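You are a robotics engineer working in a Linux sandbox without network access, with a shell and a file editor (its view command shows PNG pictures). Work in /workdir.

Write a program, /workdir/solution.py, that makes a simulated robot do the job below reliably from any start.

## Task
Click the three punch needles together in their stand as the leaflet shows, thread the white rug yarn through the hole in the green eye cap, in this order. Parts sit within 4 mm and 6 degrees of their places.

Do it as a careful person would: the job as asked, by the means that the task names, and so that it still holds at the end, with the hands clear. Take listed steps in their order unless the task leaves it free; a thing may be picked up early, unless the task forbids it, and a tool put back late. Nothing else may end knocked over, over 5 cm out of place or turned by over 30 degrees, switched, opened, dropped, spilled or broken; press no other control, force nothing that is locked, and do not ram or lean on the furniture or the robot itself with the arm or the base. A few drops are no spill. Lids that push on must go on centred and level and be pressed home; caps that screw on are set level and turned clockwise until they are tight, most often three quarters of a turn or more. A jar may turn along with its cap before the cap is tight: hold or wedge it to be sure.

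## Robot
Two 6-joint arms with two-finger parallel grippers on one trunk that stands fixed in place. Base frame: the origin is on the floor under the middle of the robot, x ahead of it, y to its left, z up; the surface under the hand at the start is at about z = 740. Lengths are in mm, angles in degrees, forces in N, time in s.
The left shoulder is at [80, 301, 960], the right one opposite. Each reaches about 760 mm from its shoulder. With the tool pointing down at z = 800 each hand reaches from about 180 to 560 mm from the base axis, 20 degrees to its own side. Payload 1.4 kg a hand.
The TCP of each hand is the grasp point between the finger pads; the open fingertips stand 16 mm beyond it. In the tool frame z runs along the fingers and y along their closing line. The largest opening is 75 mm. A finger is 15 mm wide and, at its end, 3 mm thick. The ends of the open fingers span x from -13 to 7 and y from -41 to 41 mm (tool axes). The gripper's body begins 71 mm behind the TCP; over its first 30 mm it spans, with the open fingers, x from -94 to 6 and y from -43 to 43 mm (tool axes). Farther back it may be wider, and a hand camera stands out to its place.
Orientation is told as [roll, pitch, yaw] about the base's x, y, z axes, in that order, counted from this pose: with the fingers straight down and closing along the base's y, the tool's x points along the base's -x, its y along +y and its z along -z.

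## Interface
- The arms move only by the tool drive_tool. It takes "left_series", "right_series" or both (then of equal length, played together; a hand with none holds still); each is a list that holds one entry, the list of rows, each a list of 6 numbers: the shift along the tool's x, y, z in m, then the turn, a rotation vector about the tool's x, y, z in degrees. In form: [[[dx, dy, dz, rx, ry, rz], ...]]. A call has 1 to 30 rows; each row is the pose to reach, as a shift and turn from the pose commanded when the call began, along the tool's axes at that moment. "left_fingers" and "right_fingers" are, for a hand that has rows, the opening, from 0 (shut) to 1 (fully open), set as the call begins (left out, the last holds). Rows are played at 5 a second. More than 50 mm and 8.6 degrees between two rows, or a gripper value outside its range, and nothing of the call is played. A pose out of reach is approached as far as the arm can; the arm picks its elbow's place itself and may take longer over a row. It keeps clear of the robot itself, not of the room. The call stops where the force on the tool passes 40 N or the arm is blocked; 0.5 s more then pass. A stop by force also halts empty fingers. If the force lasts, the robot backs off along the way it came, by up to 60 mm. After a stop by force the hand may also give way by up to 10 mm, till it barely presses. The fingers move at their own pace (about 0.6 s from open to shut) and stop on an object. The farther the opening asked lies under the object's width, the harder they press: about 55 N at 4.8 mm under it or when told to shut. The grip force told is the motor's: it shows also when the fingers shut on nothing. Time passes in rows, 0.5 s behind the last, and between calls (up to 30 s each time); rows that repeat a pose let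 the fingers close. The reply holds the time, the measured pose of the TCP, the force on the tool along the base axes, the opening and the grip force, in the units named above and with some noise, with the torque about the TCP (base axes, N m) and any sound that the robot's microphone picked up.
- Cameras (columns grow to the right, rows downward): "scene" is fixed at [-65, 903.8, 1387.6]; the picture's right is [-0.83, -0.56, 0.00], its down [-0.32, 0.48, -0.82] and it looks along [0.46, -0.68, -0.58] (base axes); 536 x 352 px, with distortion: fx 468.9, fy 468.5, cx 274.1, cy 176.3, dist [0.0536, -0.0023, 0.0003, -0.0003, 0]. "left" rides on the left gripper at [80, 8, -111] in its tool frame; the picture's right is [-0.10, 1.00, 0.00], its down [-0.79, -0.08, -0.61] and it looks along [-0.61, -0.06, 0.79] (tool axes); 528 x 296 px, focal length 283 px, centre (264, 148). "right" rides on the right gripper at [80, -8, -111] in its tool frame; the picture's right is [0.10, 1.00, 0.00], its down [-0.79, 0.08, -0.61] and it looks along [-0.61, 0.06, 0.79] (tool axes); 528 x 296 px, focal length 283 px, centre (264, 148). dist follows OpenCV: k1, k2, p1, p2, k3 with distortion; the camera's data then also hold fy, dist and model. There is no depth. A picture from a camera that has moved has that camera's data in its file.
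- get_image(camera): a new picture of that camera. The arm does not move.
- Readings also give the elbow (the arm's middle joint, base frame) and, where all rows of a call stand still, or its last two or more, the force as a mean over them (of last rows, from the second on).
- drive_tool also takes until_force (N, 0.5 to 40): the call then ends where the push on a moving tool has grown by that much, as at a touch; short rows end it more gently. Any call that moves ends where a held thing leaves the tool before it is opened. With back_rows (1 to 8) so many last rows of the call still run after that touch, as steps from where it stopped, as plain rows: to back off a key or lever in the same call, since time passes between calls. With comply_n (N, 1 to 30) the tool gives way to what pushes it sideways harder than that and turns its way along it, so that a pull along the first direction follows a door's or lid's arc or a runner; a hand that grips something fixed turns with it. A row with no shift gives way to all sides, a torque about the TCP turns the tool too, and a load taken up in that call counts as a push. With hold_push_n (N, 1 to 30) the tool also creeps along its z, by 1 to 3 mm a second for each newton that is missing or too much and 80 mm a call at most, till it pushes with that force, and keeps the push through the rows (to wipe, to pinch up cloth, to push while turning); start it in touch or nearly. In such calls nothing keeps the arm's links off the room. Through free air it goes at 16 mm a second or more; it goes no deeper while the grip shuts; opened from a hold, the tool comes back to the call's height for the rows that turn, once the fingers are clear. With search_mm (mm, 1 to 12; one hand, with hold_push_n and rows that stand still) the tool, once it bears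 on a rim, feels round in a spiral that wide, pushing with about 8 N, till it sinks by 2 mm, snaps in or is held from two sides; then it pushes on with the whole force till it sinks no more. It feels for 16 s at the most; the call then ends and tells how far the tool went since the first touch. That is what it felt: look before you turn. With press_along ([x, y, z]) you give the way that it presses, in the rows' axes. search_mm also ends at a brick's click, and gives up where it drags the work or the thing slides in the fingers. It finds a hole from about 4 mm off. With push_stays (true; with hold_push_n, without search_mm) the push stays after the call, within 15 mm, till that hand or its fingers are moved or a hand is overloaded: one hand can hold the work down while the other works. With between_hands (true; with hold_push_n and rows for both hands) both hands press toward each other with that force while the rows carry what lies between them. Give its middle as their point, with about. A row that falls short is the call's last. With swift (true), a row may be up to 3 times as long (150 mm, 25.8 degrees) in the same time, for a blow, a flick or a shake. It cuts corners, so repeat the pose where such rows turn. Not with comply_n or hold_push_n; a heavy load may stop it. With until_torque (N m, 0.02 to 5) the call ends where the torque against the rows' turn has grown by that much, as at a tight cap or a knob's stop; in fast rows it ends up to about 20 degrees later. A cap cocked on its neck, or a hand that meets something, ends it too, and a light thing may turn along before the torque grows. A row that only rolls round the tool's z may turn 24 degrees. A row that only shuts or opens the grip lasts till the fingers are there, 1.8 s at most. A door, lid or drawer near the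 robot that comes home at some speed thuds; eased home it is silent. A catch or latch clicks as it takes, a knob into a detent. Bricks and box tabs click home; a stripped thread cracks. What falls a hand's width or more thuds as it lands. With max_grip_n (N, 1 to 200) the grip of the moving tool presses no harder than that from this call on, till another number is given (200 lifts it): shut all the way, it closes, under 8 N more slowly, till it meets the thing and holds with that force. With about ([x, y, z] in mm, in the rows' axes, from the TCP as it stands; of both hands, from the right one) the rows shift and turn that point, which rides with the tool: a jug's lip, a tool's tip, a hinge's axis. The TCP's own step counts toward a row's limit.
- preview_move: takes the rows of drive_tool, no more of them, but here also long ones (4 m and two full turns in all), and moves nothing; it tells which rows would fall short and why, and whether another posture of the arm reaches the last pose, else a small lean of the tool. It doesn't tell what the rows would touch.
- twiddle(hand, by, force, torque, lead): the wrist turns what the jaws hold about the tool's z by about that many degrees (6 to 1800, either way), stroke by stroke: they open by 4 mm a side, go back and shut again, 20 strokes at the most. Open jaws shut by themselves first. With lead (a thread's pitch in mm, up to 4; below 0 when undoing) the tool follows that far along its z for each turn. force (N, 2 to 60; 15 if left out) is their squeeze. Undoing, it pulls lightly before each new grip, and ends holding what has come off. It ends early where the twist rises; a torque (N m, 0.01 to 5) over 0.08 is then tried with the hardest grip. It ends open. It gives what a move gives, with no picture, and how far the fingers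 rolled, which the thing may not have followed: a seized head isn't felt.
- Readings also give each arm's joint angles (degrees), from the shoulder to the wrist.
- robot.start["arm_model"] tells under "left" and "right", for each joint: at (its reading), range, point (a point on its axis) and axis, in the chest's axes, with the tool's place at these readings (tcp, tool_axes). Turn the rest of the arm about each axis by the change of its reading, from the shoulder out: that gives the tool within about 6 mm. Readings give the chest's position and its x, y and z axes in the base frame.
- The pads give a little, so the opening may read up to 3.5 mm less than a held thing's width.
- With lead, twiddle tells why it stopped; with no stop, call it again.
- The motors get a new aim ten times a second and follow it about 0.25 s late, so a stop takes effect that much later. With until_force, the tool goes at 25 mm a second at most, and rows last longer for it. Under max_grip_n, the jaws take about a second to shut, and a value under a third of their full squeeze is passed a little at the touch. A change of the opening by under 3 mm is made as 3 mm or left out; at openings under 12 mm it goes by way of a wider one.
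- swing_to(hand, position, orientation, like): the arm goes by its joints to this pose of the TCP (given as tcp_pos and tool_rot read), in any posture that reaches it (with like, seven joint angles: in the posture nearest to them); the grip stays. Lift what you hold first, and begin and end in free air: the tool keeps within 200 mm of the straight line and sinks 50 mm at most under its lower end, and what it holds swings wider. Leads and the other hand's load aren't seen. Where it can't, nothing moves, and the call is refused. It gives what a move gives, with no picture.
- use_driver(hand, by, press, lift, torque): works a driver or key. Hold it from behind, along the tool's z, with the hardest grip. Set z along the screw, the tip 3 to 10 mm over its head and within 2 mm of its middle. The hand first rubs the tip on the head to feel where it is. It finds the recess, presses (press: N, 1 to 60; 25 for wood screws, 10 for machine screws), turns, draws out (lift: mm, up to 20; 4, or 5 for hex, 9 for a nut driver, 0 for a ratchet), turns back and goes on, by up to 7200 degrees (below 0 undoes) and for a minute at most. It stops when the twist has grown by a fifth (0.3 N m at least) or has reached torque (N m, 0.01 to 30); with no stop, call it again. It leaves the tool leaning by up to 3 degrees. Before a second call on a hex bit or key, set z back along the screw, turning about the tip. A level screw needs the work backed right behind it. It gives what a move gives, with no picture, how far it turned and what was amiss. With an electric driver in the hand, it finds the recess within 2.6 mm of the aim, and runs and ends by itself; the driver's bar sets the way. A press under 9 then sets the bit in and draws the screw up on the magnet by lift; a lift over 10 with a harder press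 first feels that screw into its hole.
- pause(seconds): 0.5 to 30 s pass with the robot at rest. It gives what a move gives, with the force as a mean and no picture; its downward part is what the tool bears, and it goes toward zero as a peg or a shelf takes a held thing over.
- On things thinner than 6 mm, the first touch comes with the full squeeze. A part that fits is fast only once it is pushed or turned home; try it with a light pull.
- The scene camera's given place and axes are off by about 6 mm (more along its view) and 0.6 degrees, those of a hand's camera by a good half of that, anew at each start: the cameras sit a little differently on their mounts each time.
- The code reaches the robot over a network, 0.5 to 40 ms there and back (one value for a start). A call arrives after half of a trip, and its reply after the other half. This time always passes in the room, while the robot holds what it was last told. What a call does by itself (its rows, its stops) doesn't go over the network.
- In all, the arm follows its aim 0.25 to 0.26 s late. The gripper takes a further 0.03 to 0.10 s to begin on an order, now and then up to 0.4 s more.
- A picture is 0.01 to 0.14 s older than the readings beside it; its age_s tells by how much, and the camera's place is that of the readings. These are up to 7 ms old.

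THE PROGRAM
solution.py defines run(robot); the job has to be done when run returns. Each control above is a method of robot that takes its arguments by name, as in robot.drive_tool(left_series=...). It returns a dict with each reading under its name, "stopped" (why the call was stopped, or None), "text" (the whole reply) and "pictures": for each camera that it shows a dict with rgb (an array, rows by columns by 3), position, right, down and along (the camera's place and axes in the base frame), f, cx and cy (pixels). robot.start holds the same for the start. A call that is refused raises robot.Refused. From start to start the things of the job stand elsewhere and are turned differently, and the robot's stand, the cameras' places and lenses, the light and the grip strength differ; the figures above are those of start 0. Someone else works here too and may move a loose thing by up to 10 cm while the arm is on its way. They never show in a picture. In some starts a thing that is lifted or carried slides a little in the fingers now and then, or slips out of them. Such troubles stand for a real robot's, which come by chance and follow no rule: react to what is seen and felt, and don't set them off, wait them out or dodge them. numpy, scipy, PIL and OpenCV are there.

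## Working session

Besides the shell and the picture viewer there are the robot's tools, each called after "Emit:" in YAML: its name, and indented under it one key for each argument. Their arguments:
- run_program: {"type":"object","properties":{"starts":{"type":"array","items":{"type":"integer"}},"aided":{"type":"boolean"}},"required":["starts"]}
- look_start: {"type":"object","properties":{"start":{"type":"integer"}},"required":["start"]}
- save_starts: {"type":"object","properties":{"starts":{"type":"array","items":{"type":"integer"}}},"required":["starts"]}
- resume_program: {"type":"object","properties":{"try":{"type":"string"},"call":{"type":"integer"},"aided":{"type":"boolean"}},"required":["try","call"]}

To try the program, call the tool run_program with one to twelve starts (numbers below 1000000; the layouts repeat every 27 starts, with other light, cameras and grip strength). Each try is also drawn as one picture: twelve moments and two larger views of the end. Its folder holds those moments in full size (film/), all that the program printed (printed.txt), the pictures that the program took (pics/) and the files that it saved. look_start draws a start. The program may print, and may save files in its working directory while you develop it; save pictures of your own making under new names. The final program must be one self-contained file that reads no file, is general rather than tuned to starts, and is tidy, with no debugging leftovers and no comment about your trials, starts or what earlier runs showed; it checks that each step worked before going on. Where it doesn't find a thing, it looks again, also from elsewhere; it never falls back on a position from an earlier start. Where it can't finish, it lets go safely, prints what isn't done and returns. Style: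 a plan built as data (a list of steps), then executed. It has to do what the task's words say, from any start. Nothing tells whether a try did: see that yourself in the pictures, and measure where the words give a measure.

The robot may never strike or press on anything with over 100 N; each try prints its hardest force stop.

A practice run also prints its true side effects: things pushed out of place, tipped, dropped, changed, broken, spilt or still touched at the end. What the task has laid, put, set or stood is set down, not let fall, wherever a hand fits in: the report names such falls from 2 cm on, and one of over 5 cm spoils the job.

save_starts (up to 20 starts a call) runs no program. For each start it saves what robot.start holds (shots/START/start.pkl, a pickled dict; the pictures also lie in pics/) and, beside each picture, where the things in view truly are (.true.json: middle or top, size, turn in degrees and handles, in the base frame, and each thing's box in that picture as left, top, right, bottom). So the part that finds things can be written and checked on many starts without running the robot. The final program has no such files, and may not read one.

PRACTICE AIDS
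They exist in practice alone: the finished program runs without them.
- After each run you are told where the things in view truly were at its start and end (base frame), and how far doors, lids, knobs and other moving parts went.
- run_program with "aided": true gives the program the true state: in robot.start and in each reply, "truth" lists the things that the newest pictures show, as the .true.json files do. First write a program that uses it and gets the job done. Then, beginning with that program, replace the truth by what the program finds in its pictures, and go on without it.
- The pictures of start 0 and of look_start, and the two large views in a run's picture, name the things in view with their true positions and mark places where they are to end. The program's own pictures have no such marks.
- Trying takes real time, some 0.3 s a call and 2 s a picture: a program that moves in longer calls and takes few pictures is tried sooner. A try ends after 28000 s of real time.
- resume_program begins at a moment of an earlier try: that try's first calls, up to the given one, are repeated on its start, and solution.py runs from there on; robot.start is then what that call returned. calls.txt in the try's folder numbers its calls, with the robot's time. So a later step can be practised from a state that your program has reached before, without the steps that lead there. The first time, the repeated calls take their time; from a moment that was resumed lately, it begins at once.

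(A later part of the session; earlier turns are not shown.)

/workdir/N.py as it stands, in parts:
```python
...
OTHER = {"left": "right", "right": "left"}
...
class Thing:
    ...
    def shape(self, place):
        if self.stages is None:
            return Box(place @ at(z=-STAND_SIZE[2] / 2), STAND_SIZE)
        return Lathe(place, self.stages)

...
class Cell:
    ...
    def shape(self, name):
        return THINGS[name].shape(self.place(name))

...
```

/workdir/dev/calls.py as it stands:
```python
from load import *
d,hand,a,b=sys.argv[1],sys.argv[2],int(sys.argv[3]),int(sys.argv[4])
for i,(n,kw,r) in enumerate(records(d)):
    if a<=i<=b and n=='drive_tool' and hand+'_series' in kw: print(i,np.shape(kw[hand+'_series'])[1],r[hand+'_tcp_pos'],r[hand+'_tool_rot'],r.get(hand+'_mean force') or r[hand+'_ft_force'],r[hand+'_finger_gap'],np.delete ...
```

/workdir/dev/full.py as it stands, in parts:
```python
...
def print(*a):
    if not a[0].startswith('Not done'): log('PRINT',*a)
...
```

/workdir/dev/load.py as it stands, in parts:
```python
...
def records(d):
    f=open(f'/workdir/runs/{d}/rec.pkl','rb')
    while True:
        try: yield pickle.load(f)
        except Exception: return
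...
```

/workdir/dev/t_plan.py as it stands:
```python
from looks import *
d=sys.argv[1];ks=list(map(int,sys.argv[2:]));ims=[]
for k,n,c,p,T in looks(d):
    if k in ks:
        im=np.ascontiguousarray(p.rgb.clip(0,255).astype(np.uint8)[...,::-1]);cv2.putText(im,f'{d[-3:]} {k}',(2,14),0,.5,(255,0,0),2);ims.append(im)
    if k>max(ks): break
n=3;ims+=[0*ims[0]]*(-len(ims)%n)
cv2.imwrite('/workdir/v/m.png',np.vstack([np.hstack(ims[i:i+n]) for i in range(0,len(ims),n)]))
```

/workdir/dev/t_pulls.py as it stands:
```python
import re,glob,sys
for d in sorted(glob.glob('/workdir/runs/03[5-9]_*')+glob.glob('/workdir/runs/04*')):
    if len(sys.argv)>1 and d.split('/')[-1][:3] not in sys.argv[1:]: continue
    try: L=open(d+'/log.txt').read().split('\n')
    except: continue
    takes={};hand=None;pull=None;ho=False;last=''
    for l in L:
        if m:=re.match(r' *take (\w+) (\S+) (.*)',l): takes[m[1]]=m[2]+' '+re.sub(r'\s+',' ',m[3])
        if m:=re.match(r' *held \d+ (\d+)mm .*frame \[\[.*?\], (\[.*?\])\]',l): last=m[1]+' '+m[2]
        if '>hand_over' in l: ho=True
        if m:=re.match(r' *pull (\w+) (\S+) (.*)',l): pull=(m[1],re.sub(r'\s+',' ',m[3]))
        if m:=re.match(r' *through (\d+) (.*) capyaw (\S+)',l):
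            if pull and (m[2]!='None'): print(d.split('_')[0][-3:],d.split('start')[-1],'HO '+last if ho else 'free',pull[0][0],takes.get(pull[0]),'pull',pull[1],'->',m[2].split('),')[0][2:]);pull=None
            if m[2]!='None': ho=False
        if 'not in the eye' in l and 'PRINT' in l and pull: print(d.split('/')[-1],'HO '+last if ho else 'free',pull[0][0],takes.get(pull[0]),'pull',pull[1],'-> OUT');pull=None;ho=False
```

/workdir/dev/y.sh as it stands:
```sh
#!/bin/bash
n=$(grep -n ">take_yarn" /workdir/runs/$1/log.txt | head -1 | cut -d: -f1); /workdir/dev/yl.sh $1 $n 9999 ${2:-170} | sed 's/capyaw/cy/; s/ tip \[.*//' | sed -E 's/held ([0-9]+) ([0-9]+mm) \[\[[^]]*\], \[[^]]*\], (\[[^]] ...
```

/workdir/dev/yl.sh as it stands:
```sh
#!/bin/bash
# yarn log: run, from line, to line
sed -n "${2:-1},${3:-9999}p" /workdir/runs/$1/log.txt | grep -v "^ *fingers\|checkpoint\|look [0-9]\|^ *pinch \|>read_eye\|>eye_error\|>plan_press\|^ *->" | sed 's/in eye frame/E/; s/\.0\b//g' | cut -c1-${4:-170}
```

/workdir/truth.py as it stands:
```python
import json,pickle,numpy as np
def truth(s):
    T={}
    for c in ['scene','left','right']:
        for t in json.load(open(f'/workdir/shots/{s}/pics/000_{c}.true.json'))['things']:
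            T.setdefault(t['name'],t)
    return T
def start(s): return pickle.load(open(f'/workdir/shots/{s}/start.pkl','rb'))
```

Emit:
run_program:
  starts: [135,138,139,140,141,142,144,146,147,152,157,159]
  aided: true

```text
start 135: the program ran to its end; ended at 2583 s after 1312 calls; force stops 0; side effects: none; picture: runs/043_start135/film.png
truly, at the start (base frame, mm): needle stand middle [514.0, 172.0, 763.0], turned 98.0 degrees; red needle point middle [482.0, 600.0, 748.0], turned 48.0 degrees; blue needle point middle [371.0, 197.0, 748.0], turned 162.0 degrees; green needle point middle [413.0, 464.0, 748.0], turned -56.0 degrees; red needle handle middle [436.0, 133.0, 753.0], turned -32.0 degrees; red eye cap middle [311.0, 30.0, 753.0], turned -177.0 degrees; blue needle handle middle [297.0, 190.0, 753.0], turned -122.0 degrees; blue eye cap middle [423.0, 223.0, 753.0], turned -4.0 degrees; green needle handle middle [354.0, 250.0, 753.0], turned 129.0 degrees; green eye cap middle [253.0, 440.0, 753.0], turned 20.0 degrees; white rug yarn middle [523.0, -133.0, 743.0]; handle rest middle [431.0, -50.0, 750.0], turned -90.0 degrees; point block middle [481.0, 405.0, 760.0], turned -90.0 degrees; rug wool skein middle [610.0, -134.0, 775.0], turned -60.0 degrees; needle leaflet middle [709.0, 259.0, 873.0], turned -94.0 degrees
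truly, at the end (base frame, mm): needle stand middle [514.0, 172.0, 763.0], turned 98.0 degrees; blue needle point middle [506.0, 171.0, 782.0], turned 141.0 degrees; green needle point middle [496.0, 245.0, 781.0], turned 127.0 degrees; red needle handle middle [516.0, 96.0, 845.0], turned 132.0 degrees; red eye cap middle [516.0, 96.0, 896.0], turned -82.0 degrees; blue needle handle middle [506.0, 171.0, 845.0], turned -104.0 degrees; blue eye cap middle [506.0, 171.0, 896.0], turned -83.0 degrees; green needle handle middle [496.0, 245.0, 845.0], turned 115.0 degrees; green eye cap middle [496.0, 245.0, 897.0], turned 99.0 degrees; white rug yarn middle [470.0, 87.0, 794.0]; point block middle [481.0, 405.0, 760.0], turned -90.0 degrees
END calls 1312 cpu 446 fails 2 left 0 []

start 138: the program ran to its end; ended at 1636 s after 1009 calls; force stops 0; side effects: none; picture: runs/043_start138/film.png
truly, at the start (base frame, mm): needle stand middle [359.0, 187.0, 763.0], turned -53.0 degrees; red needle point middle [449.0, 394.0, 748.0], turned 77.0 degrees; blue needle point middle [399.0, 370.0, 748.0], turned 42.0 degrees; green needle point middle [611.0, 508.0, 748.0], turned -13.0 degrees; red needle handle middle [465.0, 24.0, 753.0], turned 9.0 degrees; red eye cap middle [529.0, 190.0, 753.0], turned 33.0 degrees; blue needle handle middle [444.0, -206.0, 753.0], turned -64.0 degrees; blue eye cap middle [366.0, 513.0, 753.0], turned 180.0 degrees; green needle handle middle [527.0, 61.0, 753.0], turned 72.0 degrees; green eye cap middle [504.0, 530.0, 753.0], turned 125.0 degrees; white rug yarn middle [628.0, -162.0, 760.0]; handle rest middle [408.0, -58.0, 750.0], turned -99.0 degrees; point block middle [531.0, 405.0, 760.0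], turned -90.0 degrees
truly, at the end (base frame, mm): needle stand middle [359.0, 187.0, 763.0], turned -53.0 degrees; red needle point middle [320.0, 253.0, 784.0], turned -155.0 degrees; blue needle point middle [365.0, 192.0, 782.0], turned -71.0 degrees; green needle point middle [410.0, 131.0, 781.0], turned 98.0 degrees; red needle handle middle [320.0, 253.0, 845.0], turned 19.0 degrees; red eye cap middle [320.0, 253.0, 896.0], turned 128.0 degrees; blue needle handle middle [365.0, 192.0, 845.0], turned -81.0 degrees; blue eye cap middle [365.0, 192.0, 896.0], turned 125.0 degrees; green needle handle middle [410.0, 131.0, 845.0], turned -176.0 degrees; green eye cap middle [410.0, 131.0, 896.0], turned 125.0 degrees; white rug yarn middle [562.0, 36.0, 800.0]; point block middle [531.0, 405.0, 760.0], turned -90.0 degrees
END calls 1009 cpu 203 fails 2 left 0 []

start 139: the program ran to its end; ended at 1452 s after 843 calls; force stops 0; side effects: none; picture: runs/043_start139/film.png
truly, at the start (base frame, mm): needle stand middle [347.0, 202.0, 763.0], turned 12.0 degrees; red needle point middle [581.0, 202.0, 748.0], turned -16.0 degrees; blue needle point middle [453.0, 92.0, 748.0], turned 28.0 degrees; green needle point middle [317.0, 534.0, 748.0], turned -170.0 degrees; red needle handle middle [574.0, -9.0, 753.0], turned -113.0 degrees; red eye cap middle [425.0, 343.0, 753.0], turned -14.0 degrees; blue needle handle middle [391.0, -45.0, 753.0], turned 152.0 degrees; blue eye cap middle [334.0, 316.0, 753.0], turned 102.0 degrees; green needle handle middle [446.0, -203.0, 753.0], turned -103.0 degrees; green eye cap middle [559.0, 50.0, 753.0], turned 154.0 degrees; white rug yarn middle [608.0, -145.0, 742.0];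 handle rest middle [481.0, -50.0, 750.0], turned -90.0 degrees; point block middle [531.0, 405.0, 760.0], turned -90.0 degrees
truly, at the end (base frame, mm): needle stand middle [347.0, 202.0, 763.0], turned 12.0 degrees; red needle handle middle [272.0, 195.0, 845.0], turned 72.0 degrees; red eye cap middle [272.0, 195.0, 896.0], turned 11.0 degrees; blue needle handle middle [346.0, 210.0, 845.0], turned 124.0 degrees; blue eye cap middle [346.0, 210.0, 896.0], turned 10.0 degrees; green needle handle middle [419.0, 225.0, 845.0], turned -68.0 degrees; green eye cap middle [419.0, 225.0, 896.0], turned -168.0 degrees; white rug yarn middle [521.0, 99.0, 783.0]; point block middle [531.0, 405.0, 760.0], turned -90.0 degrees
END calls 843 cpu 190 fails 0 left 0 []

start 140: the program ran to its end; ended at 1541 s after 881 calls; force stops 0; side effects: none; picture: runs/043_start140/film.png
truly, at the start (base frame, mm): needle stand middle [446.0, 230.0, 763.0], turned -90.0 degrees; red needle point middle [316.0, 458.0, 748.0], turned 81.0 degrees; blue needle point middle [554.0, 544.0, 748.0], turned -117.0 degrees; green needle point middle [253.0, 390.0, 748.0], turned -142.0 degrees; red needle handle middle [566.0, 115.0, 753.0], turned -64.0 degrees; red eye cap middle [586.0, 299.0, 753.0], turned 80.0 degrees; blue needle handle middle [324.0, 165.0, 753.0], turned 115.0 degrees; blue eye cap middle [539.0, 276.0, 753.0], turned -38.0 degrees; green needle handle middle [531.0, 188.0, 753.0], turned 126.0 degrees; green eye cap middle [344.0, 20.0, 753.0], turned -54.0 degrees; white rug yarn middle [428.0, -125.0, 745.0]; rug wool skein middle [337.0, -161.0, 773.0], turned 4.0 degrees; handle rest middle [431.0, 0.0, 750.0], turned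 -90.0 degrees; point block middle [481.0, 455.0, 760.0], turned -90.0 degrees; needle leaflet middle [771.0, 203.0, 873.0], turned -96.0 degrees
truly, at the end (base frame, mm): needle stand middle [446.0, 230.0, 763.0], turned -90.0 degrees; red needle point middle [454.0, 305.0, 784.0], turned -69.0 degrees; blue needle point middle [454.0, 230.0, 782.0], turned 20.0 degrees; green needle point middle [454.0, 155.0, 781.0], turned 125.0 degrees; red needle handle middle [454.0, 305.0, 845.0], turned 104.0 degrees; red eye cap middle [454.0, 305.0, 896.0], turned 92.0 degrees; blue needle handle middle [454.0, 230.0, 845.0], turned -111.0 degrees; blue eye cap middle [454.0, 230.0, 896.0], turned 89.0 degrees; green needle handle middle [454.0, 155.0, 845.0], turned -165.0 degrees; green eye cap middle [454.0, 155.0, 896.0], turned 89.0 degrees; white rug yarn middle [409.0, 39.0, 781.0]; point block middle [481.0, 455.0, 760.0], turned -90.0 degrees
END calls 881 cpu 203 fails 2 left 0 []

start 141: the program ran to its end; ended at 1575 s after 948 calls; force stops 0; side effects: none; picture: runs/043_start141/film.png
truly, at the start (base frame, mm): needle stand middle [446.0, 130.0, 763.0], turned -90.0 degrees; red needle point middle [630.0, 407.0, 748.0], turned -60.0 degrees; blue needle point middle [323.0, 397.0, 748.0], turned -146.0 degrees; green needle point middle [387.0, 350.0, 748.0], turned 7.0 degrees; red needle handle middle [324.0, -2.0, 753.0], turned 156.0 degrees; red eye cap middle [336.0, 328.0, 753.0], turned -69.0 degrees; blue needle handle middle [533.0, -15.0, 753.0], turned -88.0 degrees; blue eye cap middle [542.0, 196.0, 753.0], turned 34.0 degrees; green needle handle middle [551.0, 122.0, 753.0], turned -97.0 degrees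; green eye cap middle [303.0, 130.0, 753.0], turned -55.0 degrees; white rug yarn middle [499.0, -168.0, 742.0]; handle rest middle [431.0, -100.0, 750.0], turned -90.0 degrees; point block middle [481.0, 355.0, 760.0], turned -90.0 degrees; rug wool skein middle [590.0, -206.0, 775.0], turned -95.0 degrees; needle leaflet middle [761.0, 159.0, 873.0], turned -101.0 degrees
truly, at the end (base frame, mm): needle stand middle [446.0, 130.0, 763.0], turned -90.0 degrees; red needle point middle [454.0, 205.0, 784.0], turned 5.0 degrees; red needle handle middle [454.0, 205.0, 845.0], turned 117.0 degrees; red eye cap middle [454.0, 205.0, 896.0], turned -91.0 degrees; blue needle handle middle [454.0, 130.0, 845.0], turned -88.0 degrees; blue eye cap middle [454.0, 130.0, 896.0], turned 92.0 degrees; green needle handle middle [455.0, 55.0, 845.0], turned -168.0 degrees; green eye cap middle [455.0, 55.0, 896.0], turned -90.0 degrees; white rug yarn middle [492.0, -28.0, 783.0]; point block middle [481.0, 355.0, 760.0], turned -90.0 degrees
END calls 948 cpu 228 fails 1 left 0 []

start 142: the program ran to its end; ended at 1784 s after 997 calls; force stops 0; side effects: none; picture: runs/043_start142/film.png
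truly, at the start (base frame, mm): needle stand middle [491.0, 80.0, 763.0], turned -92.0 degrees; red needle point middle [390.0, 322.0, 748.0], turned -175.0 degrees; blue needle point middle [364.0, 70.0, 748.0], turned 77.0 degrees; green needle point middle [517.0, 316.0, 775.0], turned 168.0 degrees; red needle handle middle [585.0, 126.0, 753.0], turned 40.0 degrees; red eye cap middle [595.0, 396.0, 753.0], turned 56.0 degrees; blue needle handle middle [403.0, 150.0, 753.0], turned -8.0 degrees; blue eye cap middle [562.0, 275.0, 753.0], turned -54.0 degrees; green needle handle middle [601.0, 1.0, 753.0], turned 0.0 degrees; green eye cap middle [699.0, 345.0, 753.0], turned -122.0 degrees; white rug yarn middle [592.0, -223.0, 742.0]; handle rest middle [481.0, -150.0, 750.0], turned -90.0 degrees; point block middle [490.0, 338.0, 760.0], turned -90.0 degrees; rug wool skein middle [684.0, -260.0, 775.0], turned -94.0 degrees
truly, at the end (base frame, mm): needle stand middle [491.0, 80.0, 763.0], turned -92.0 degrees; red needle handle middle [502.0, 155.0, 845.0], turned 175.0 degrees; red eye cap middle [502.0, 155.0, 896.0], turned 87.0 degrees; blue needle handle middle [499.0, 80.0, 845.0], turned -129.0 degrees; blue eye cap middle [499.0, 80.0, 896.0], turned -91.0 degrees; green needle handle middle [497.0, 5.0, 845.0], turned -170.0 degrees; green eye cap middle [497.0, 5.0, 896.0], turned -94.0 degrees; white rug yarn middle [563.0, -40.0, 785.0]; point block middle [490.0, 338.0, 760.0], turned -90.0 degrees
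END calls 997 cpu 229 fails 0 left 0 []

start 144: the program ran to its end; ended at 1476 s after 879 calls; force stops 0; side effects: none; picture: runs/043_start144/film.png
truly, at the start (base frame, mm): needle stand middle [437.0, 170.0, 763.0], turned -89.0 degrees; red needle point middle [314.0, 344.0, 748.0], turned -171.0 degrees; blue needle point middle [378.0, 435.0, 748.0], turned -162.0 degrees; green needle point middle [591.0, 241.0, 748.0], turned -56.0 degrees; red needle handle middle [526.0, 151.0, 753.0], turned 177.0 degrees; red eye cap middle [554.0, 534.0, 753.0], turned 20.0 degrees; blue needle handle middle [369.0, -8.0, 759.0], turned -157.0 degrees; blue eye cap middle [594.0, 297.0, 753.0], turned 96.0 degrees; green needle handle middle [358.0, 50.0, 753.0], turned -107.0 degrees; green eye cap middle [246.0, 173.0, 753.0], turned 175.0 degrees; white rug yarn middle [523.0, -139.0, 742.0]; handle rest middle [427.0, -61.0, 750.0], turned -89.0 degrees; point block middle [481.0, 405.0, 760.0], turned -90.0 degrees; rug wool skein middle [617.0, -184.0, 775.0], turned -65.0 degrees
truly, at the end (base frame, mm): needle stand middle [437.0, 170.0, 763.0], turned -89.0 degrees; red needle point middle [444.0, 245.0, 784.0], turned -31.0 degrees; red needle handle middle [444.0, 245.0, 845.0], turned 83.0 degrees; red eye cap middle [444.0, 245.0, 896.0], turned -90.0 degrees; blue needle handle middle [446.0, 170.0, 845.0], turned 98.0 degrees; blue eye cap middle [446.0, 170.0, 896.0], turned 92.0 degrees; green needle handle middle [447.0, 94.0, 845.0], turned 68.0 degrees; green eye cap middle [447.0, 94.0, 896.0], turned -88.0 degrees; white rug yarn middle [494.0, 4.0, 783.0]; point block middle [481.0, 405.0, 760.0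], turned -90.0 degrees
END calls 879 cpu 214 fails 0 left 0 []

start 146: the program ran to its end; ended at 1455 s after 863 calls; force stops 0; side effects: none; picture: runs/043_start146/film.png
truly, at the start (base frame, mm): needle stand middle [446.0, 130.0, 763.0], turned -90.0 degrees; red needle point middle [622.0, 71.0, 748.0], turned 173.0 degrees; blue needle point middle [537.0, 379.0, 748.0], turned -3.0 degrees; green needle point middle [312.0, 505.0, 748.0], turned -90.0 degrees; red needle handle middle [407.0, -173.0, 759.0], turned -104.0 degrees; red eye cap middle [470.0, 482.0, 753.0], turned -72.0 degrees; blue needle handle middle [305.0, 37.0, 753.0], turned -131.0 degrees; blue eye cap middle [538.0, 261.0, 753.0], turned -29.0 degrees; green needle handle middle [341.0, 208.0, 753.0], turned 30.0 degrees; green eye cap middle [356.0, 400.0, 753.0], turned 96.0 degrees; white rug yarn middle [516.0, -210.0, 742.0]; handle rest middle [433.0, -98.0, 750.0], turned -79.0 degrees; point block middle [481.0, 355.0, 760.0], turned -90.0 degrees; rug wool skein middle [610.0, -241.0, 775.0], turned -91.0 degrees
truly, at the end (base frame, mm): needle stand middle [446.0, 130.0, 763.0], turned -90.0 degrees; red needle point middle [454.0, 204.0, 784.0], turned 107.0 degrees; blue needle point middle [454.0, 130.0, 782.0], turned 85.0 degrees; red needle handle middle [454.0, 204.0, 845.0], turned -160.0 degrees; red eye cap middle [454.0, 204.0, 896.0], turned -91.0 degrees; blue needle handle middle [454.0, 130.0, 845.0], turned 132.0 degrees; blue eye cap middle [454.0, 130.0, 896.0], turned -89.0 degrees; green needle handle middle [454.0, 55.0, 845.0], turned -127.0 degrees; green eye cap middle [454.0, 55.0, 896.0], turned 89.0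 degrees; white rug yarn middle [497.0, -45.0, 781.0]; point block middle [481.0, 355.0, 760.0], turned -90.0 degrees
END calls 863 cpu 194 fails 0 left 0 []

start 147: the program ran to its end; ended at 1406 s after 885 calls; force stops 0; side effects: none; picture: runs/043_start147/film.png
truly, at the start (base frame, mm): needle stand middle [456.0, 236.0, 763.0], turned -87.0 degrees; red needle point middle [328.0, 576.0, 752.0], turned -3.0 degrees; blue needle point middle [346.0, 595.0, 748.0], turned 87.0 degrees; green needle point middle [574.0, 233.0, 748.0], turned 15.0 degrees; red needle handle middle [537.0, 96.0, 753.0], turned -177.0 degrees; red eye cap middle [342.0, 381.0, 753.0], turned 115.0 degrees; blue needle handle middle [391.0, 71.0, 753.0], turned 42.0 degrees; blue eye cap middle [254.0, 166.0, 753.0], turned -17.0 degrees; green needle handle middle [377.0, 145.0, 753.0], turned 54.0 degrees; green eye cap middle [585.0, 168.0, 753.0], turned 75.0 degrees; white rug yarn middle [545.0, -72.0, 742.0]; handle rest middle [452.0, 5.0, 750.0], turned -87.0 degrees; point block middle [481.0, 455.0, 760.0], turned -90.0 degrees; needle leaflet middle [723.0, 310.0, 873.0], turned -87.0 degrees
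truly, at the end (base frame, mm): needle stand middle [456.0, 236.0, 763.0], turned -87.0 degrees; red needle handle middle [461.0, 311.0, 845.0], turned 101.0 degrees; red eye cap middle [461.0, 311.0, 896.0], turned 93.0 degrees; blue needle handle middle [465.0, 236.0, 845.0], turned -107.0 degrees; blue eye cap middle [465.0, 236.0, 896.0], turned 94.0 degrees; green needle handle middle [468.0, 162.0, 845.0], turned -114.0 degrees; green eye cap middle [468.0, 162.0, 896.0], turned 92.0 degrees; white rug yarn middle [529.0, 85.0, 783.0]; point block middle [481.0, 455.0, 760.0], turned -90.0 degrees
END calls 885 cpu 175 fails 0 left 0 []

start 152: the program ran to its end; ended at 1604 s after 932 calls; force stops 0; side effects: none; picture: runs/043_start152/film.png
truly, at the start (base frame, mm): needle stand middle [496.0, 130.0, 763.0], turned -90.0 degrees; red needle point middle [369.0, 186.0, 748.0], turned 17.0 degrees; blue needle point middle [382.0, 289.0, 748.0], turned -19.0 degrees; green needle point middle [457.0, 485.0, 748.0], turned 36.0 degrees; red needle handle middle [607.0, 122.0, 753.0], turned -102.0 degrees; red eye cap middle [616.0, 251.0, 753.0], turned -177.0 degrees; blue needle handle middle [391.0, -137.0, 753.0], turned -116.0 degrees; blue eye cap middle [574.0, 213.0, 753.0], turned 98.0 degrees; green needle handle middle [604.0, -10.0, 753.0], turned 14.0 degrees; green eye cap middle [430.0, 421.0, 753.0], turned -131.0 degrees; white rug yarn middle [573.0, -184.0, 742.0]; handle rest middle [481.0, -100.0, 750.0], turned -90.0 degrees; point block middle [531.0, 355.0, 760.0], turned -90.0 degrees
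truly, at the end (base frame, mm): needle stand middle [496.0, 130.0, 763.0], turned -90.0 degrees; blue needle point middle [504.0, 129.0, 782.0], turned 105.0 degrees; red needle handle middle [504.0, 205.0, 845.0], turned 146.0 degrees; red eye cap middle [504.0, 205.0, 896.0], turned -89.0 degrees; blue needle handle middle [504.0, 129.0, 845.0], turned -164.0 degrees; blue eye cap middle [504.0, 129.0, 896.0], turned 90.0 degrees; green needle handle middle [504.0, 55.0, 845.0], turned 168.0 degrees; green eye cap middle [504.0, 55.0, 896.0], turned 90.0 degrees; white rug yarn middle [542.0, -34.0, 785.0]; point block middle [531.0, 355.0, 760.0], turned -90.0 degrees
END calls 932 cpu 220 fails 0 left 0 []

start 157: the program ran to its end; ended at 1512 s after 911 calls; force stops 0; side effects: none; picture: runs/043_start157/film.png
truly, at the start (base frame, mm): needle stand middle [469.0, 236.0, 763.0], turned -90.0 degrees; red needle point middle [293.0, 511.0, 748.0], turned 108.0 degrees; blue needle point middle [572.0, 268.0, 748.0], turned 138.0 degrees; green needle point middle [424.0, 506.0, 748.0], turned 16.0 degrees; red needle handle middle [370.0, 111.0, 753.0], turned 79.0 degrees; red eye cap middle [491.0, 596.0, 753.0], turned 179.0 degrees; blue needle handle middle [322.0, 263.0, 753.0], turned 171.0 degrees; blue eye cap middle [584.0, 307.0, 753.0], turned 81.0 degrees; green needle handle middle [552.0, 92.0, 753.0], turned -142.0 degrees; green eye cap middle [327.0, 450.0, 753.0], turned -33.0 degrees; white rug yarn middle [551.0, -116.0, 742.0]; handle rest middle [431.0, 0.0, 750.0], turned -90.0 degrees; point block middle [481.0, 455.0, 760.0], turned -90.0 degrees; rug wool skein middle [646.0, -143.0, 775.0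], turned -88.0 degrees
truly, at the end (base frame, mm): needle stand middle [469.0, 236.0, 763.0], turned -90.0 degrees; red needle point middle [477.0, 312.0, 784.0], turned -148.0 degrees; red needle handle middle [477.0, 312.0, 845.0], turned 109.0 degrees; red eye cap middle [477.0, 312.0, 896.0], turned 90.0 degrees; blue needle handle middle [476.0, 237.0, 845.0], turned 150.0 degrees; blue eye cap middle [476.0, 237.0, 896.0], turned 92.0 degrees; green needle handle middle [478.0, 162.0, 845.0], turned -162.0 degrees; green eye cap middle [478.0, 162.0, 896.0], turned -90.0 degrees; white rug yarn middle [514.0, 62.0, 784.0]; point block middle [482.0, 455.0, 760.0], turned -89.0 degrees
END calls 911 cpu 197 fails 1 left 0 []

start 159: the program ran to its end; ended at 1549 s after 914 calls; force stops 0; side effects: none; picture: runs/043_start159/film.png
truly, at the start (base frame, mm): needle stand middle [437.0, 133.0, 763.0], turned -87.0 degrees; red needle point middle [368.0, 210.0, 748.0], turned -20.0 degrees; blue needle point middle [429.0, 367.0, 776.0], turned 11.0 degrees; green needle point middle [568.0, 253.0, 748.0], turned 151.0 degrees; red needle handle middle [590.0, 115.0, 753.0], turned -170.0 degrees; red eye cap middle [622.0, 343.0, 753.0], turned 58.0 degrees; blue needle handle middle [390.0, -251.0, 753.0], turned -86.0 degrees; blue eye cap middle [313.0, 398.0, 753.0], turned 31.0 degrees; green needle handle middle [324.0, -10.0, 753.0], turned -84.0 degrees; green eye cap middle [604.0, 177.0, 753.0], turned -73.0 degrees; white rug yarn middle [528.0, -188.0, 742.0]; handle rest middle [431.0, -100.0, 750.0], turned -90.0 degrees; point block middle [429.0, 366.0, 760.0], turned -100.0 degrees; rug wool skein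 middle [613.0, -219.0, 775.0], turned -113.0 degrees
truly, at the end (base frame, mm): needle stand middle [437.0, 133.0, 763.0], turned -87.0 degrees; red needle handle middle [441.0, 209.0, 845.0], turned 53.0 degrees; red eye cap middle [441.0, 209.0, 896.0], turned 92.0 degrees; blue needle handle middle [445.0, 134.0, 845.0], turned 154.0 degrees; blue eye cap middle [445.0, 134.0, 896.0], turned 93.0 degrees; green needle handle middle [450.0, 59.0, 845.0], turned 179.0 degrees; green eye cap middle [450.0, 59.0, 896.0], turned -89.0 degrees; white rug yarn middle [502.0, -32.0, 785.0]; point block middle [430.0, 366.0, 760.0], turned -100.0 degrees
END calls 914 cpu 215 fails 1 left 0 []
```

```bash
cd /workdir && cp -r src src_c17 && grep ^PRINT runs/043_*/log.txt | sed 's/runs.043_start//; s/.log.txt:PRINT//' | cut -c1-150; python3 dev/t_pulls.py 043 | cut -c1-130; cat > dev/last.py <<'E'
import sys,glob,cv2,numpy as np
ims=[]
for d in sorted(glob.glob(f'/workdir/runs/{sys.argv[1]}_*')):
    fs=sorted(glob.glob(d+'/y*_through.jpg'))
    if not fs: continue
    im=cv2.imread(fs[-1])[:,-810:].copy();cv2.putText(im,d.split('start')[-1],(3,18),0,.6,(0,0,255),2);ims.append(im)
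ims+=[0*ims[0]]*(len(ims)%2)
cv2.imwrite('/workdir/v/m.png',np.vstack([np.hstack(ims[i:i+2]) for i in range(0,len(ims),2)]))
E
python3 dev/last.py 043
```

```text
135 Could not draw the yarn through the green eye: the yarn is not in the eye
135 Could not take the end of the yarn: the end of the yarn cannot be taken
138 Could not put the green point in its place: the left arm stopped short
138 Could not put the red point in its place: the red point does not go on
140 Could not look the table over: the stand is not to be found
140 Could not push the yarn into the green eye: the yarn does not go into the eye
141 Could not put the green handle in its place: the left arm stopped short
157 Could not look the table over: the stand is not to be found
159 Could not put the green point in its place: the green point is not where it should be
043 135 HO 40 [28.7, -5.9, -10.8] l 0.99 [17. -3. -2.] pull [ 41. -3. -83.] -> 14, [-0.0, 1.0, 9.0]
043 135 HO 32 [23.1, -1.1, -11.0] l 0.19 [ 19. -1. -10.] pull [ 63. -6. -88.] -> 70, [26.0, -2.0, -57.0]
043 138 HO 36 [-25.4, 10.4, 9.5] l 0.99 [-16. 9. 7.] pull [-55. 38. -79.] -> 68, [-18.0, -17.0, -56.0]
043 139 HO 34 [-25.8, 6.3, 4.1] l 0.99 [-15. 2. 5.] pull [-61. -27. -71.] -> 70, [-24.0, -3.0, -58.0]
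043 140 HO 36 [-29.2, -1.7, 3.1] l 1.0 [-17. -1. 4.] pull [-26. -14. -86.] -> 60, [-39.0, -26.0, -34.0]
043 141 HO 36 [-29.9, -0.9, 5.9] l 0.99 [-14. -0. 4.] pull [-67. 49. -53.] -> 70, [-15.0, -15.0, -58.0]
043 142 HO 32 [-14.7, -21.4, -3.5] l 0.99 [ -9. -15. 0.] pull [-50. -14. -91.] -> 70, [-13.0, -13.0, -59.0]
043 144 HO 34 [-25.8, -4.7, -1.3] l 0.99 [-15. -4. 3.] pull [-43. -24. -80.] -> 70, [-19.0, -8.0, -61.0]
043 146 HO 38 [-30.7, -4.8, -1.7] l 1.0 [-18. -2. 2.] pull [-54. -34. -77.] -> 70, [-21.0, -13.0, -59.0]
043 147 HO 32 [-23.7, -1.6, -6.2] l 0.81 [-17. -1. -2.] pull [ -31. -15. -100.] -> 70, [-21.0, -9.0, -59.0]
043 152 HO 38 [-27.2, -16.7, -6.5] l 0.97 [-18. -12. -5.] pull [-50. -15. -90.] -> 70, [-25.0, 12.0, -54.0]
043 157 HO 38 [-27.7, -1.0, -10.8] l 0.82 [-16. -3. -5.] pull [-31. -17. -86.] -> 70, [-27.0, -9.0, -58.0]
043 159 HO 36 [-27.5, -2.3, -9.2] l 0.99 [-17. -0. -4.] pull [-42. -36. -80.] -> 70, [8.0, -27.0, -55.0]
```

View /workdir/v/m.png

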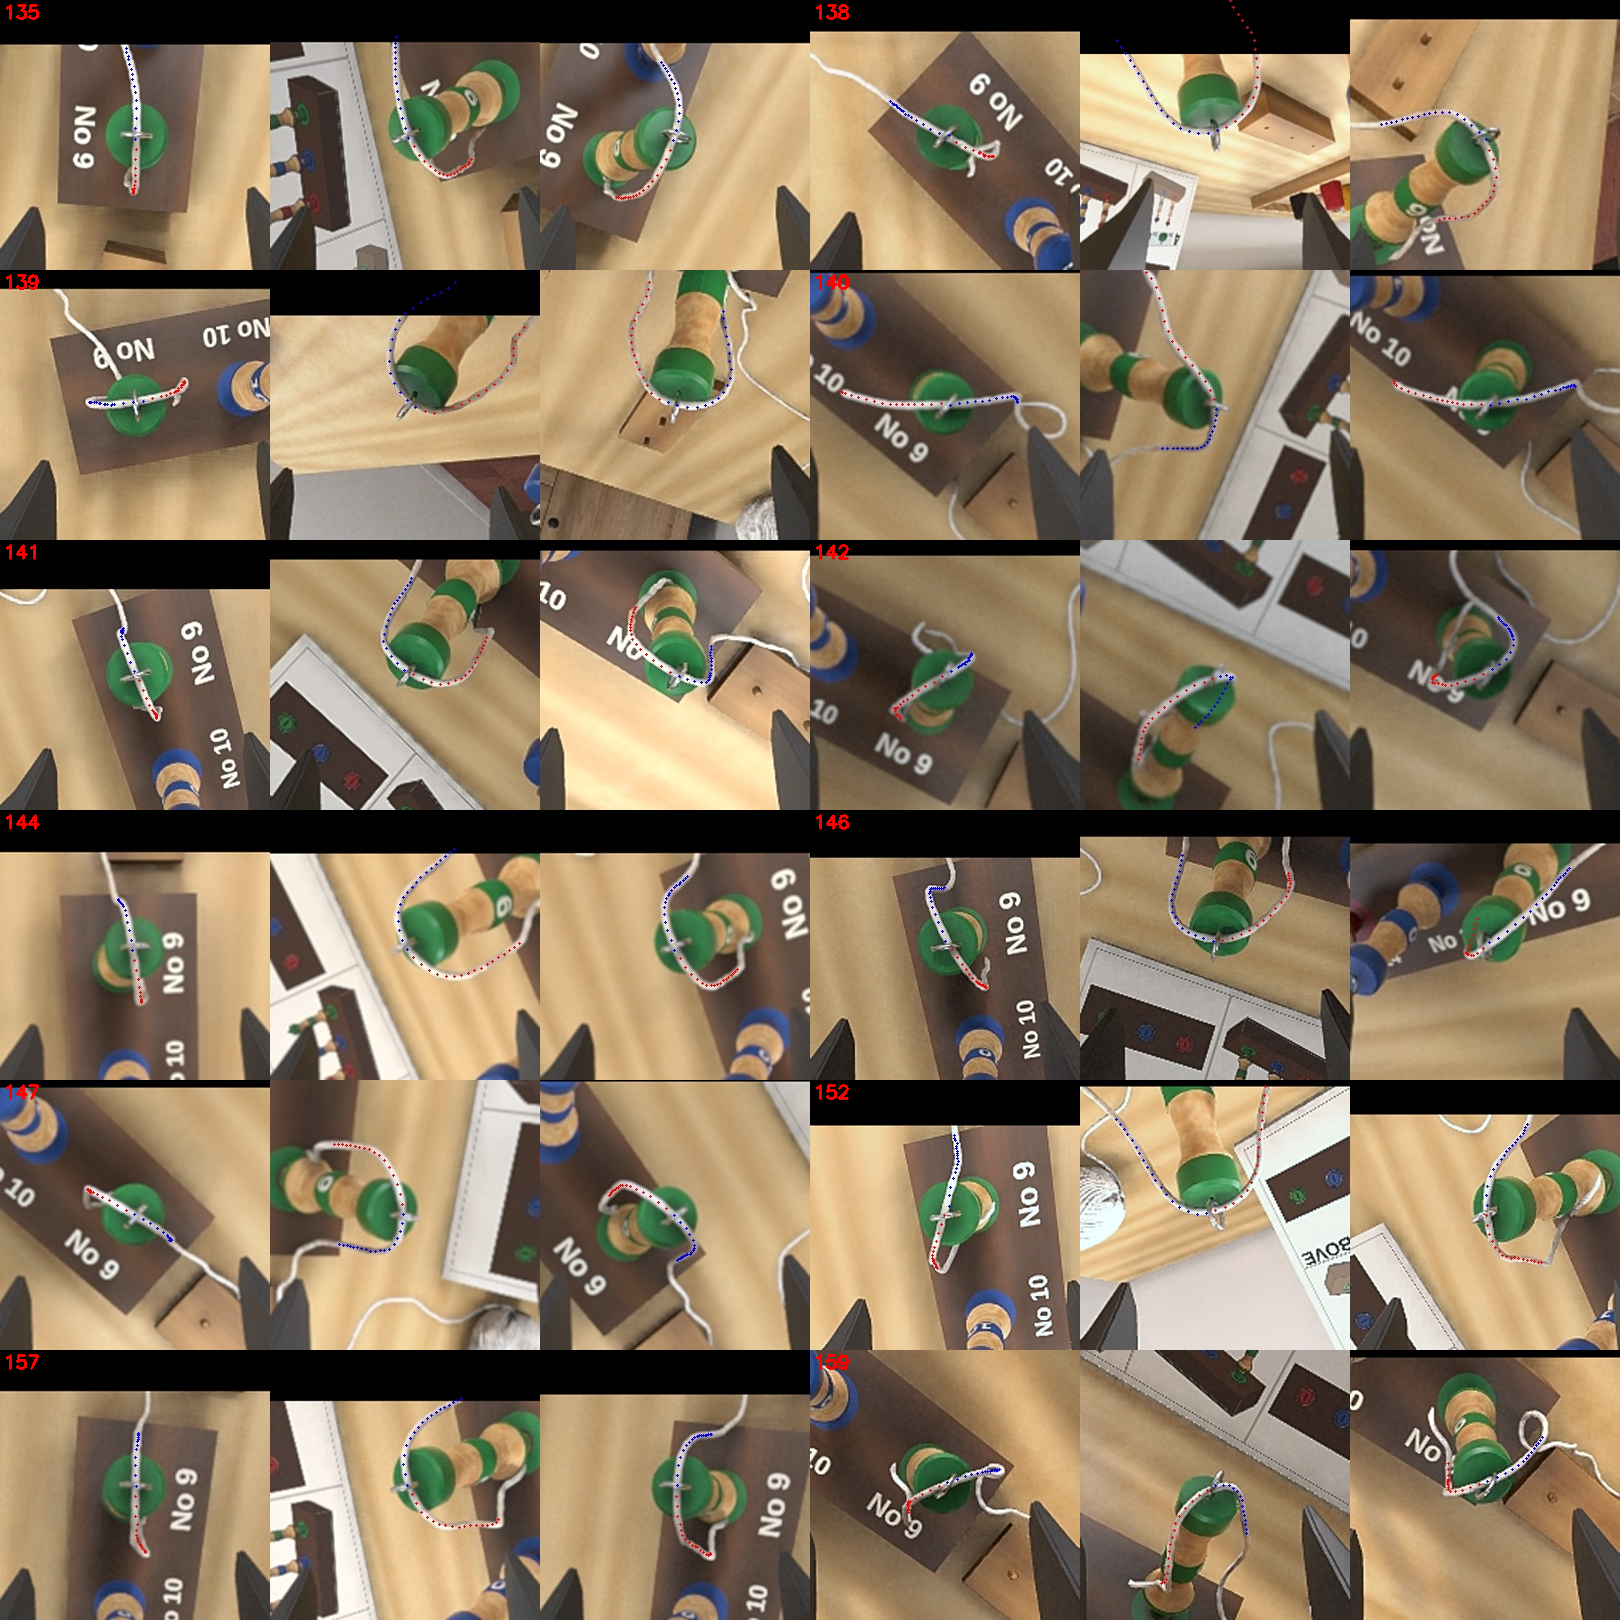

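```bash
cd /workdir && for s in 138 141; do grep -B8 -A3 -m1 "TROUBLE.*stopped short" runs/043_start$s/log.txt | cut -c1-170; echo; done; cd dev; cat > t_b.py <<'E'
from looks import *
from load import records
import re
for d in sys.argv[1:]:
    for i,(n,kw,r) in enumerate(records(d)):
        if n=='drive_tool' and (r['stopped'] or 'out of reach' in r['text']):
            h='left' if 'left_series' in kw else 'right'
            print(d,i,h,np.shape(kw[h+'_series'])[1],r['stopped'],r[h+'_tcp_pos'],r[h+'_tool_rot'],r[h+'_ft_force'],np.delete(r[h+'_joint angles'],2).round().astype(int),'| other',np.delete(r[OTHER[h]+'_joint angles'],2).round().astype(int),re.findall('.*out of reach.*',r['text']))
E
OMP_NUM_THREADS=1 timeout 200 python3 t_b.py 043_start138 043_start141; cd ..; dev/y.sh 043_start135 135 | grep -v "run_up\|run_on" | sed 's/ cy [0-9-]*//' | cut -c1-125 | head -70
```

```text
    look 33 r found 5 missed [] green point: 15/23 moved 0.4 err [-2.2 -1.4  0.5] tilt 0/6 yaw 115 z 818
    look 34 l found 7 missed [] green point: 10/21 moved 1.1 err [-1.  -1.8  1. ] tilt 0/6 yaw 115 z 818
    look 35 l found 6 missed ['green point'] green point: - moved 1.0 err [-1.  -1.6  0.6] tilt 0/7 yaw 116 z 829
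    fingers r 75.0 -> 74.9 f [5.4 2.3 0.3]
    look 36 r found 4 missed [] green point: 18/26 moved 0.1 err [-1.7 -0.9  0.2] tilt 0/6 yaw 115 z 828
    look 37 l found 6 missed ['green point'] green point: - moved 1.1 err [-0.8 -1.3  0.9] tilt 0/6 yaw 115 z 828
    look 38 l found 7 missed [] green point: 17/26 moved 2.3 err [4.  2.7 4.3] tilt 27/6 yaw 115 z 828
    look 39 r found 4 missed [] green point: 13/23 moved 3.3 err [5.1 3.6 1.2] tilt 27/6 yaw 115 z 828
    TROUBLE the left arm stopped short
  TROUBLE the left arm stopped short
PRINT Could not put the green point in its place: the left arm stopped short
>recover [call 125]

  >lay_down green handle [call 391]
    look 109 l found 1 missed [] green handle: 21/23 moved 0.8 err [ 1.4 -1.5 -0. ] tilt 92/92 yaw 101 z 802
    fingers l 27.6 -> 27.4 f [ 0.2 -0.9  1.4]
  >get_at green handle [call 398]
    >locate green handle [call 398]
      >confirm_part green handle [call 398]
        fingers l 75.0 -> 75.0 f [-0.9  4.8  0.4]
        look 110 l found 1 missed [] green handle: 59/74 moved 4.4 err [ 1.9  0.1 -0.1] tilt 92/93 yaw 21 z 753
        TROUBLE the left arm stopped short
      TROUBLE the left arm stopped short
    TROUBLE the left arm stopped short
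  TROUBLE the left arm stopped short

043_start138 125 left 1 None [385.0, 121.9, 853.0] [2.9, 33.0, -141.4] [0.9, -0.8, -0.5] [ 49  25 118  32 123 -95] | other [ 31  43  69  53  50 -91] ['left hand out of reach, approached as far as the arm can: row 1 (row 1: the arm would meet the other arm; short by 17.0 mm and 1.0 degrees)']
043_start141 402 left 14 None [283.5, -147.4, 802.8] [28.1, -4.0, -122.4] [-0.7, 3.1, -0.3] [ 72  45  89  22 105 -52] | other [-55 -11 110  70  90   0] ["left hand out of reach, approached as far as the arm can: row 1 (row 1: the arm would meet the robot's body; short by 16.0 mm and 1.0 degrees)"]
>take_yarn [call 642]
   feed left 0.3 ('in', 42)
   feed right 0.67 ('out', 86)
   yarn end [ 417. -234.  742.] dir -107 len 210
  >pinch_yarn right out38 side1 [-0.  0.  0.] s1.00 [call 645]
     held 180 38mm [43.9, 3.7, 14] E [[-436.7, 119.9, -109.5], [-469.5, 137.7, -109.3]] tip
     held 182 38mm [43.9, 3.5, 14] E [[-441.6, 106.7, -99.2], [-474.5, 124.3, -99.1]]
>feed_yarn [call 669]
   feed right 0.39 ('out', 94)
   held 187 40mm [45.8, -1.5, 14] E [[-59.6, 4.6, -0.3], [-21.9, -1.4, -8.2]]
  >enter_eye [call 678]
     held 191 38mm [44, -2.2, 16.5] E [[-43.6, 6.5, 8.7], [-8.1, -1.9, 1]]
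     held 195 38mm [44, -2.5, 16.1] E [[-41.8, 8.8, 12.2], [-6.2, 0.9, 4]]
     held 199 38mm [43.8, -3.5, 15.2] E [[-29.2, 6.3, 6.7], [6, -0.7, -2.4]]
  >push_in [call 708]
     held 203 40mm [43.2, -10.3, 17.6] E [[-4.8, 1.5, 5.6], [28.7, -5.9, -10.8]]
>draw_yarn [call 717]
  >hand_over [call 717]
     take left 0.99 [17. -3. -2.]
    >take_end left [call 717]
    >leave_yarn right [call 725]
     pull left 83 [ 41.  -3. -83.]
    >leave_yarn left [call 732]
  >hanging_end [call 736]
     through 209 None
     through 213 None
     through 214 None
     through 218 [(14, [-0, 1, 9]), (70, [-4, -6, -72])]
   take left 0 [ 0. -1.  6.]
   take right 0 [-0.  0.  7.]
  >square_eye green cap [call 761]
     eye error 1
  >hanging_end [call 767]
     through 225 None
     through 229 None
     through 230 None
     through 234 None
     through 235 None
PRINT Could not draw the yarn through the green eye: the yarn is not in the eye
>square_eye green cap [call 792]
   eye error 1
>take_yarn [call 799]
   feed left 0.33 ('out', 11)
   feed right 0.66 ('out', 83)
  >pinch_yarn right out52 side1 [-13. -19.   0.] s0.54 [call 879]
     held 272 68mm [11.8, 57, 11.9] E [[-242.9, 31, -117.7], [-187.2, 42.8, -118]] tip
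     held 274 68mm [7.5, 59, 13.3] E [[-260, 30, -110.5], [-201.4, 37.9, -111.1]]
  >lay_yarn [call 901]
  >pinch_yarn right out220 side1 [-0. -0. -0.] s1.00 [call 998]
     held 315 68mm [43.6, 55.1, 14] E [[-387.2, 144.9, -112.3], [-321, 141, -111.9]]
     held 317 68mm [32.5, 61, 14] E [[-399.5, 156.4, -103.2], [-335.3, 140.1, -103]]
  >lay_yarn [call 1021]
  >pinch_yarn right out52 side1 [ 0.  0. -0.] s1.00 [call 1109]
     held 352 68mm [10.8, 30.9, 14] E [[-429.6, 140, -112.9], [-415.3, 167.7, -112.8]] tip
     held 354 68mm [10.9, 29.4, 14] E [[-437.1, 128.3, -103.5], [-423.8, 154.8, -103.4]] t
  >lay_yarn [call 1133]
   yarn end [540.  -5. 742.] dir -65 len 75
  >pinch_yarn left out30 side-1 [-16. -20.  -4.] s0.43 [call 1145]
     held 360 38mm [46.5, -2.5, -1] E [[-223.3, -5.1, -110], [-192, 15.9, -110.8]]
     held 362 40mm [48.2, 6, -1.6] E [[-227.9, 12.9, -102.6], [-190.8, 27.6, -102.6]] tip
  >lay_yarn [call 1175]
PRINT Could not take the end of the yarn: the end of the yarn cannot be taken
>square_eye green cap [call 1183]
   eye error 2
>take_yarn [call 1190]
   feed left 0.22 ('in', 5)
   feed right 0.57 ('out', 83)
   yarn end [252. -68. 742.] dir -172 len 144
  >pinch_yarn right out35 side1 [0. 0. 0.] s1.00 [call 1192]
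     held 369 32mm [36.6, -10.9, 14] E [[-283.3, 242.7, -110.7], [-282, 274.5, -110.8]] ti
```

```bash
cd /workdir/dev && sed -n '/>leave_yarn right \[call 725/,/through 209/p' ../runs/043_start135/log.txt | grep look | cut -c1-60; OMP_NUM_THREADS=1 timeout 300 python3 t_plan.py 043_start135 200 204 205 206 207 208 210 216 222 236 237 238; OMP_NUM_THREADS=1 timeout 100 python3 calls.py 043_start135 left 717 736 | cut -c1-140
```

```text
    look 206 l found 2 missed [] green cap: 36/40 moved 0.1 
    look 207 l found 3 missed [] green cap: 39/40 moved 0.0 
    look 208 l found 2 missed [] green cap: 38/40 moved 0.1 
718 1 [486.2, 292.1, 965.4] [10.3, 25.4, 119.9] [3.37, 0.77, 0.45] 13.8 [-14  33  74  77  63 102] 
719 30 [465.7, 271.0, 960.5] [-12.2, -23.3, -40.3] [0.9, 0.7, -1.3] 13.8 [ -2  29  73  69  65 -43] 
720 13 [493.2, 278.8, 942.8] [11.9, -21.6, -96.9] [3.2, 0.4, 1.1] 13.8 [  0  26  81  63  67 -93] 
722 7 [494.8, 268.6, 923.9] [11.5, -21.9, -97.0] [-0.3, 0.9, 0.9] 13.8 [  1  27  83  59  68 -92] 
724 5 [496.8, 264.2, 914.8] [11.6, -22.0, -97.0] [0.4, 0.9, 1.4] 13.8 [  2  28  85  57  67 -91] 
725 1 [496.8, 264.3, 914.3] [11.6, -22.0, -97.0] [0.93, 0.51, 1.66] 0.0 [  2  28  85  57  67 -91] 
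731 30 [494.9, 314.6, 848.0] [-1.9, -28.1, -84.1] [0.1, 0.7, 0.5] 0.0 [ -7  43  76  64  62 -92] 
732 8 [494.3, 290.8, 828.1] [-4.8, -29.3, -81.3] [-1.8, 0.9, 1.4] 0.0 [ -5  45  77  61  60 -88] 
733 1 [494.4, 290.6, 827.4] [-4.6, -29.3, -81.4] [1.14, 0.58, 0.78] 8.0 [ -4  45  77  61  60 -88] 
734 8 [497.2, 305.3, 851.0] [-4.4, -29.1, -81.3] [0.4, -1.3, -1.1] 8.0 [ -6  44  72  67  61 -90] 
735 9 [499.3, 306.0, 901.1] [-4.2, -29.1, -81.4] [1.0, -0.3, -2.2] 8.0 [ -6  43  63  77  61 -90] 
736 27 [187.9, 482.7, 992.7] [0.0, -10.1, 54.9] [2.3, 1.8, 1.9] 8.0 [-55 -10 110  70  90   0] 
```

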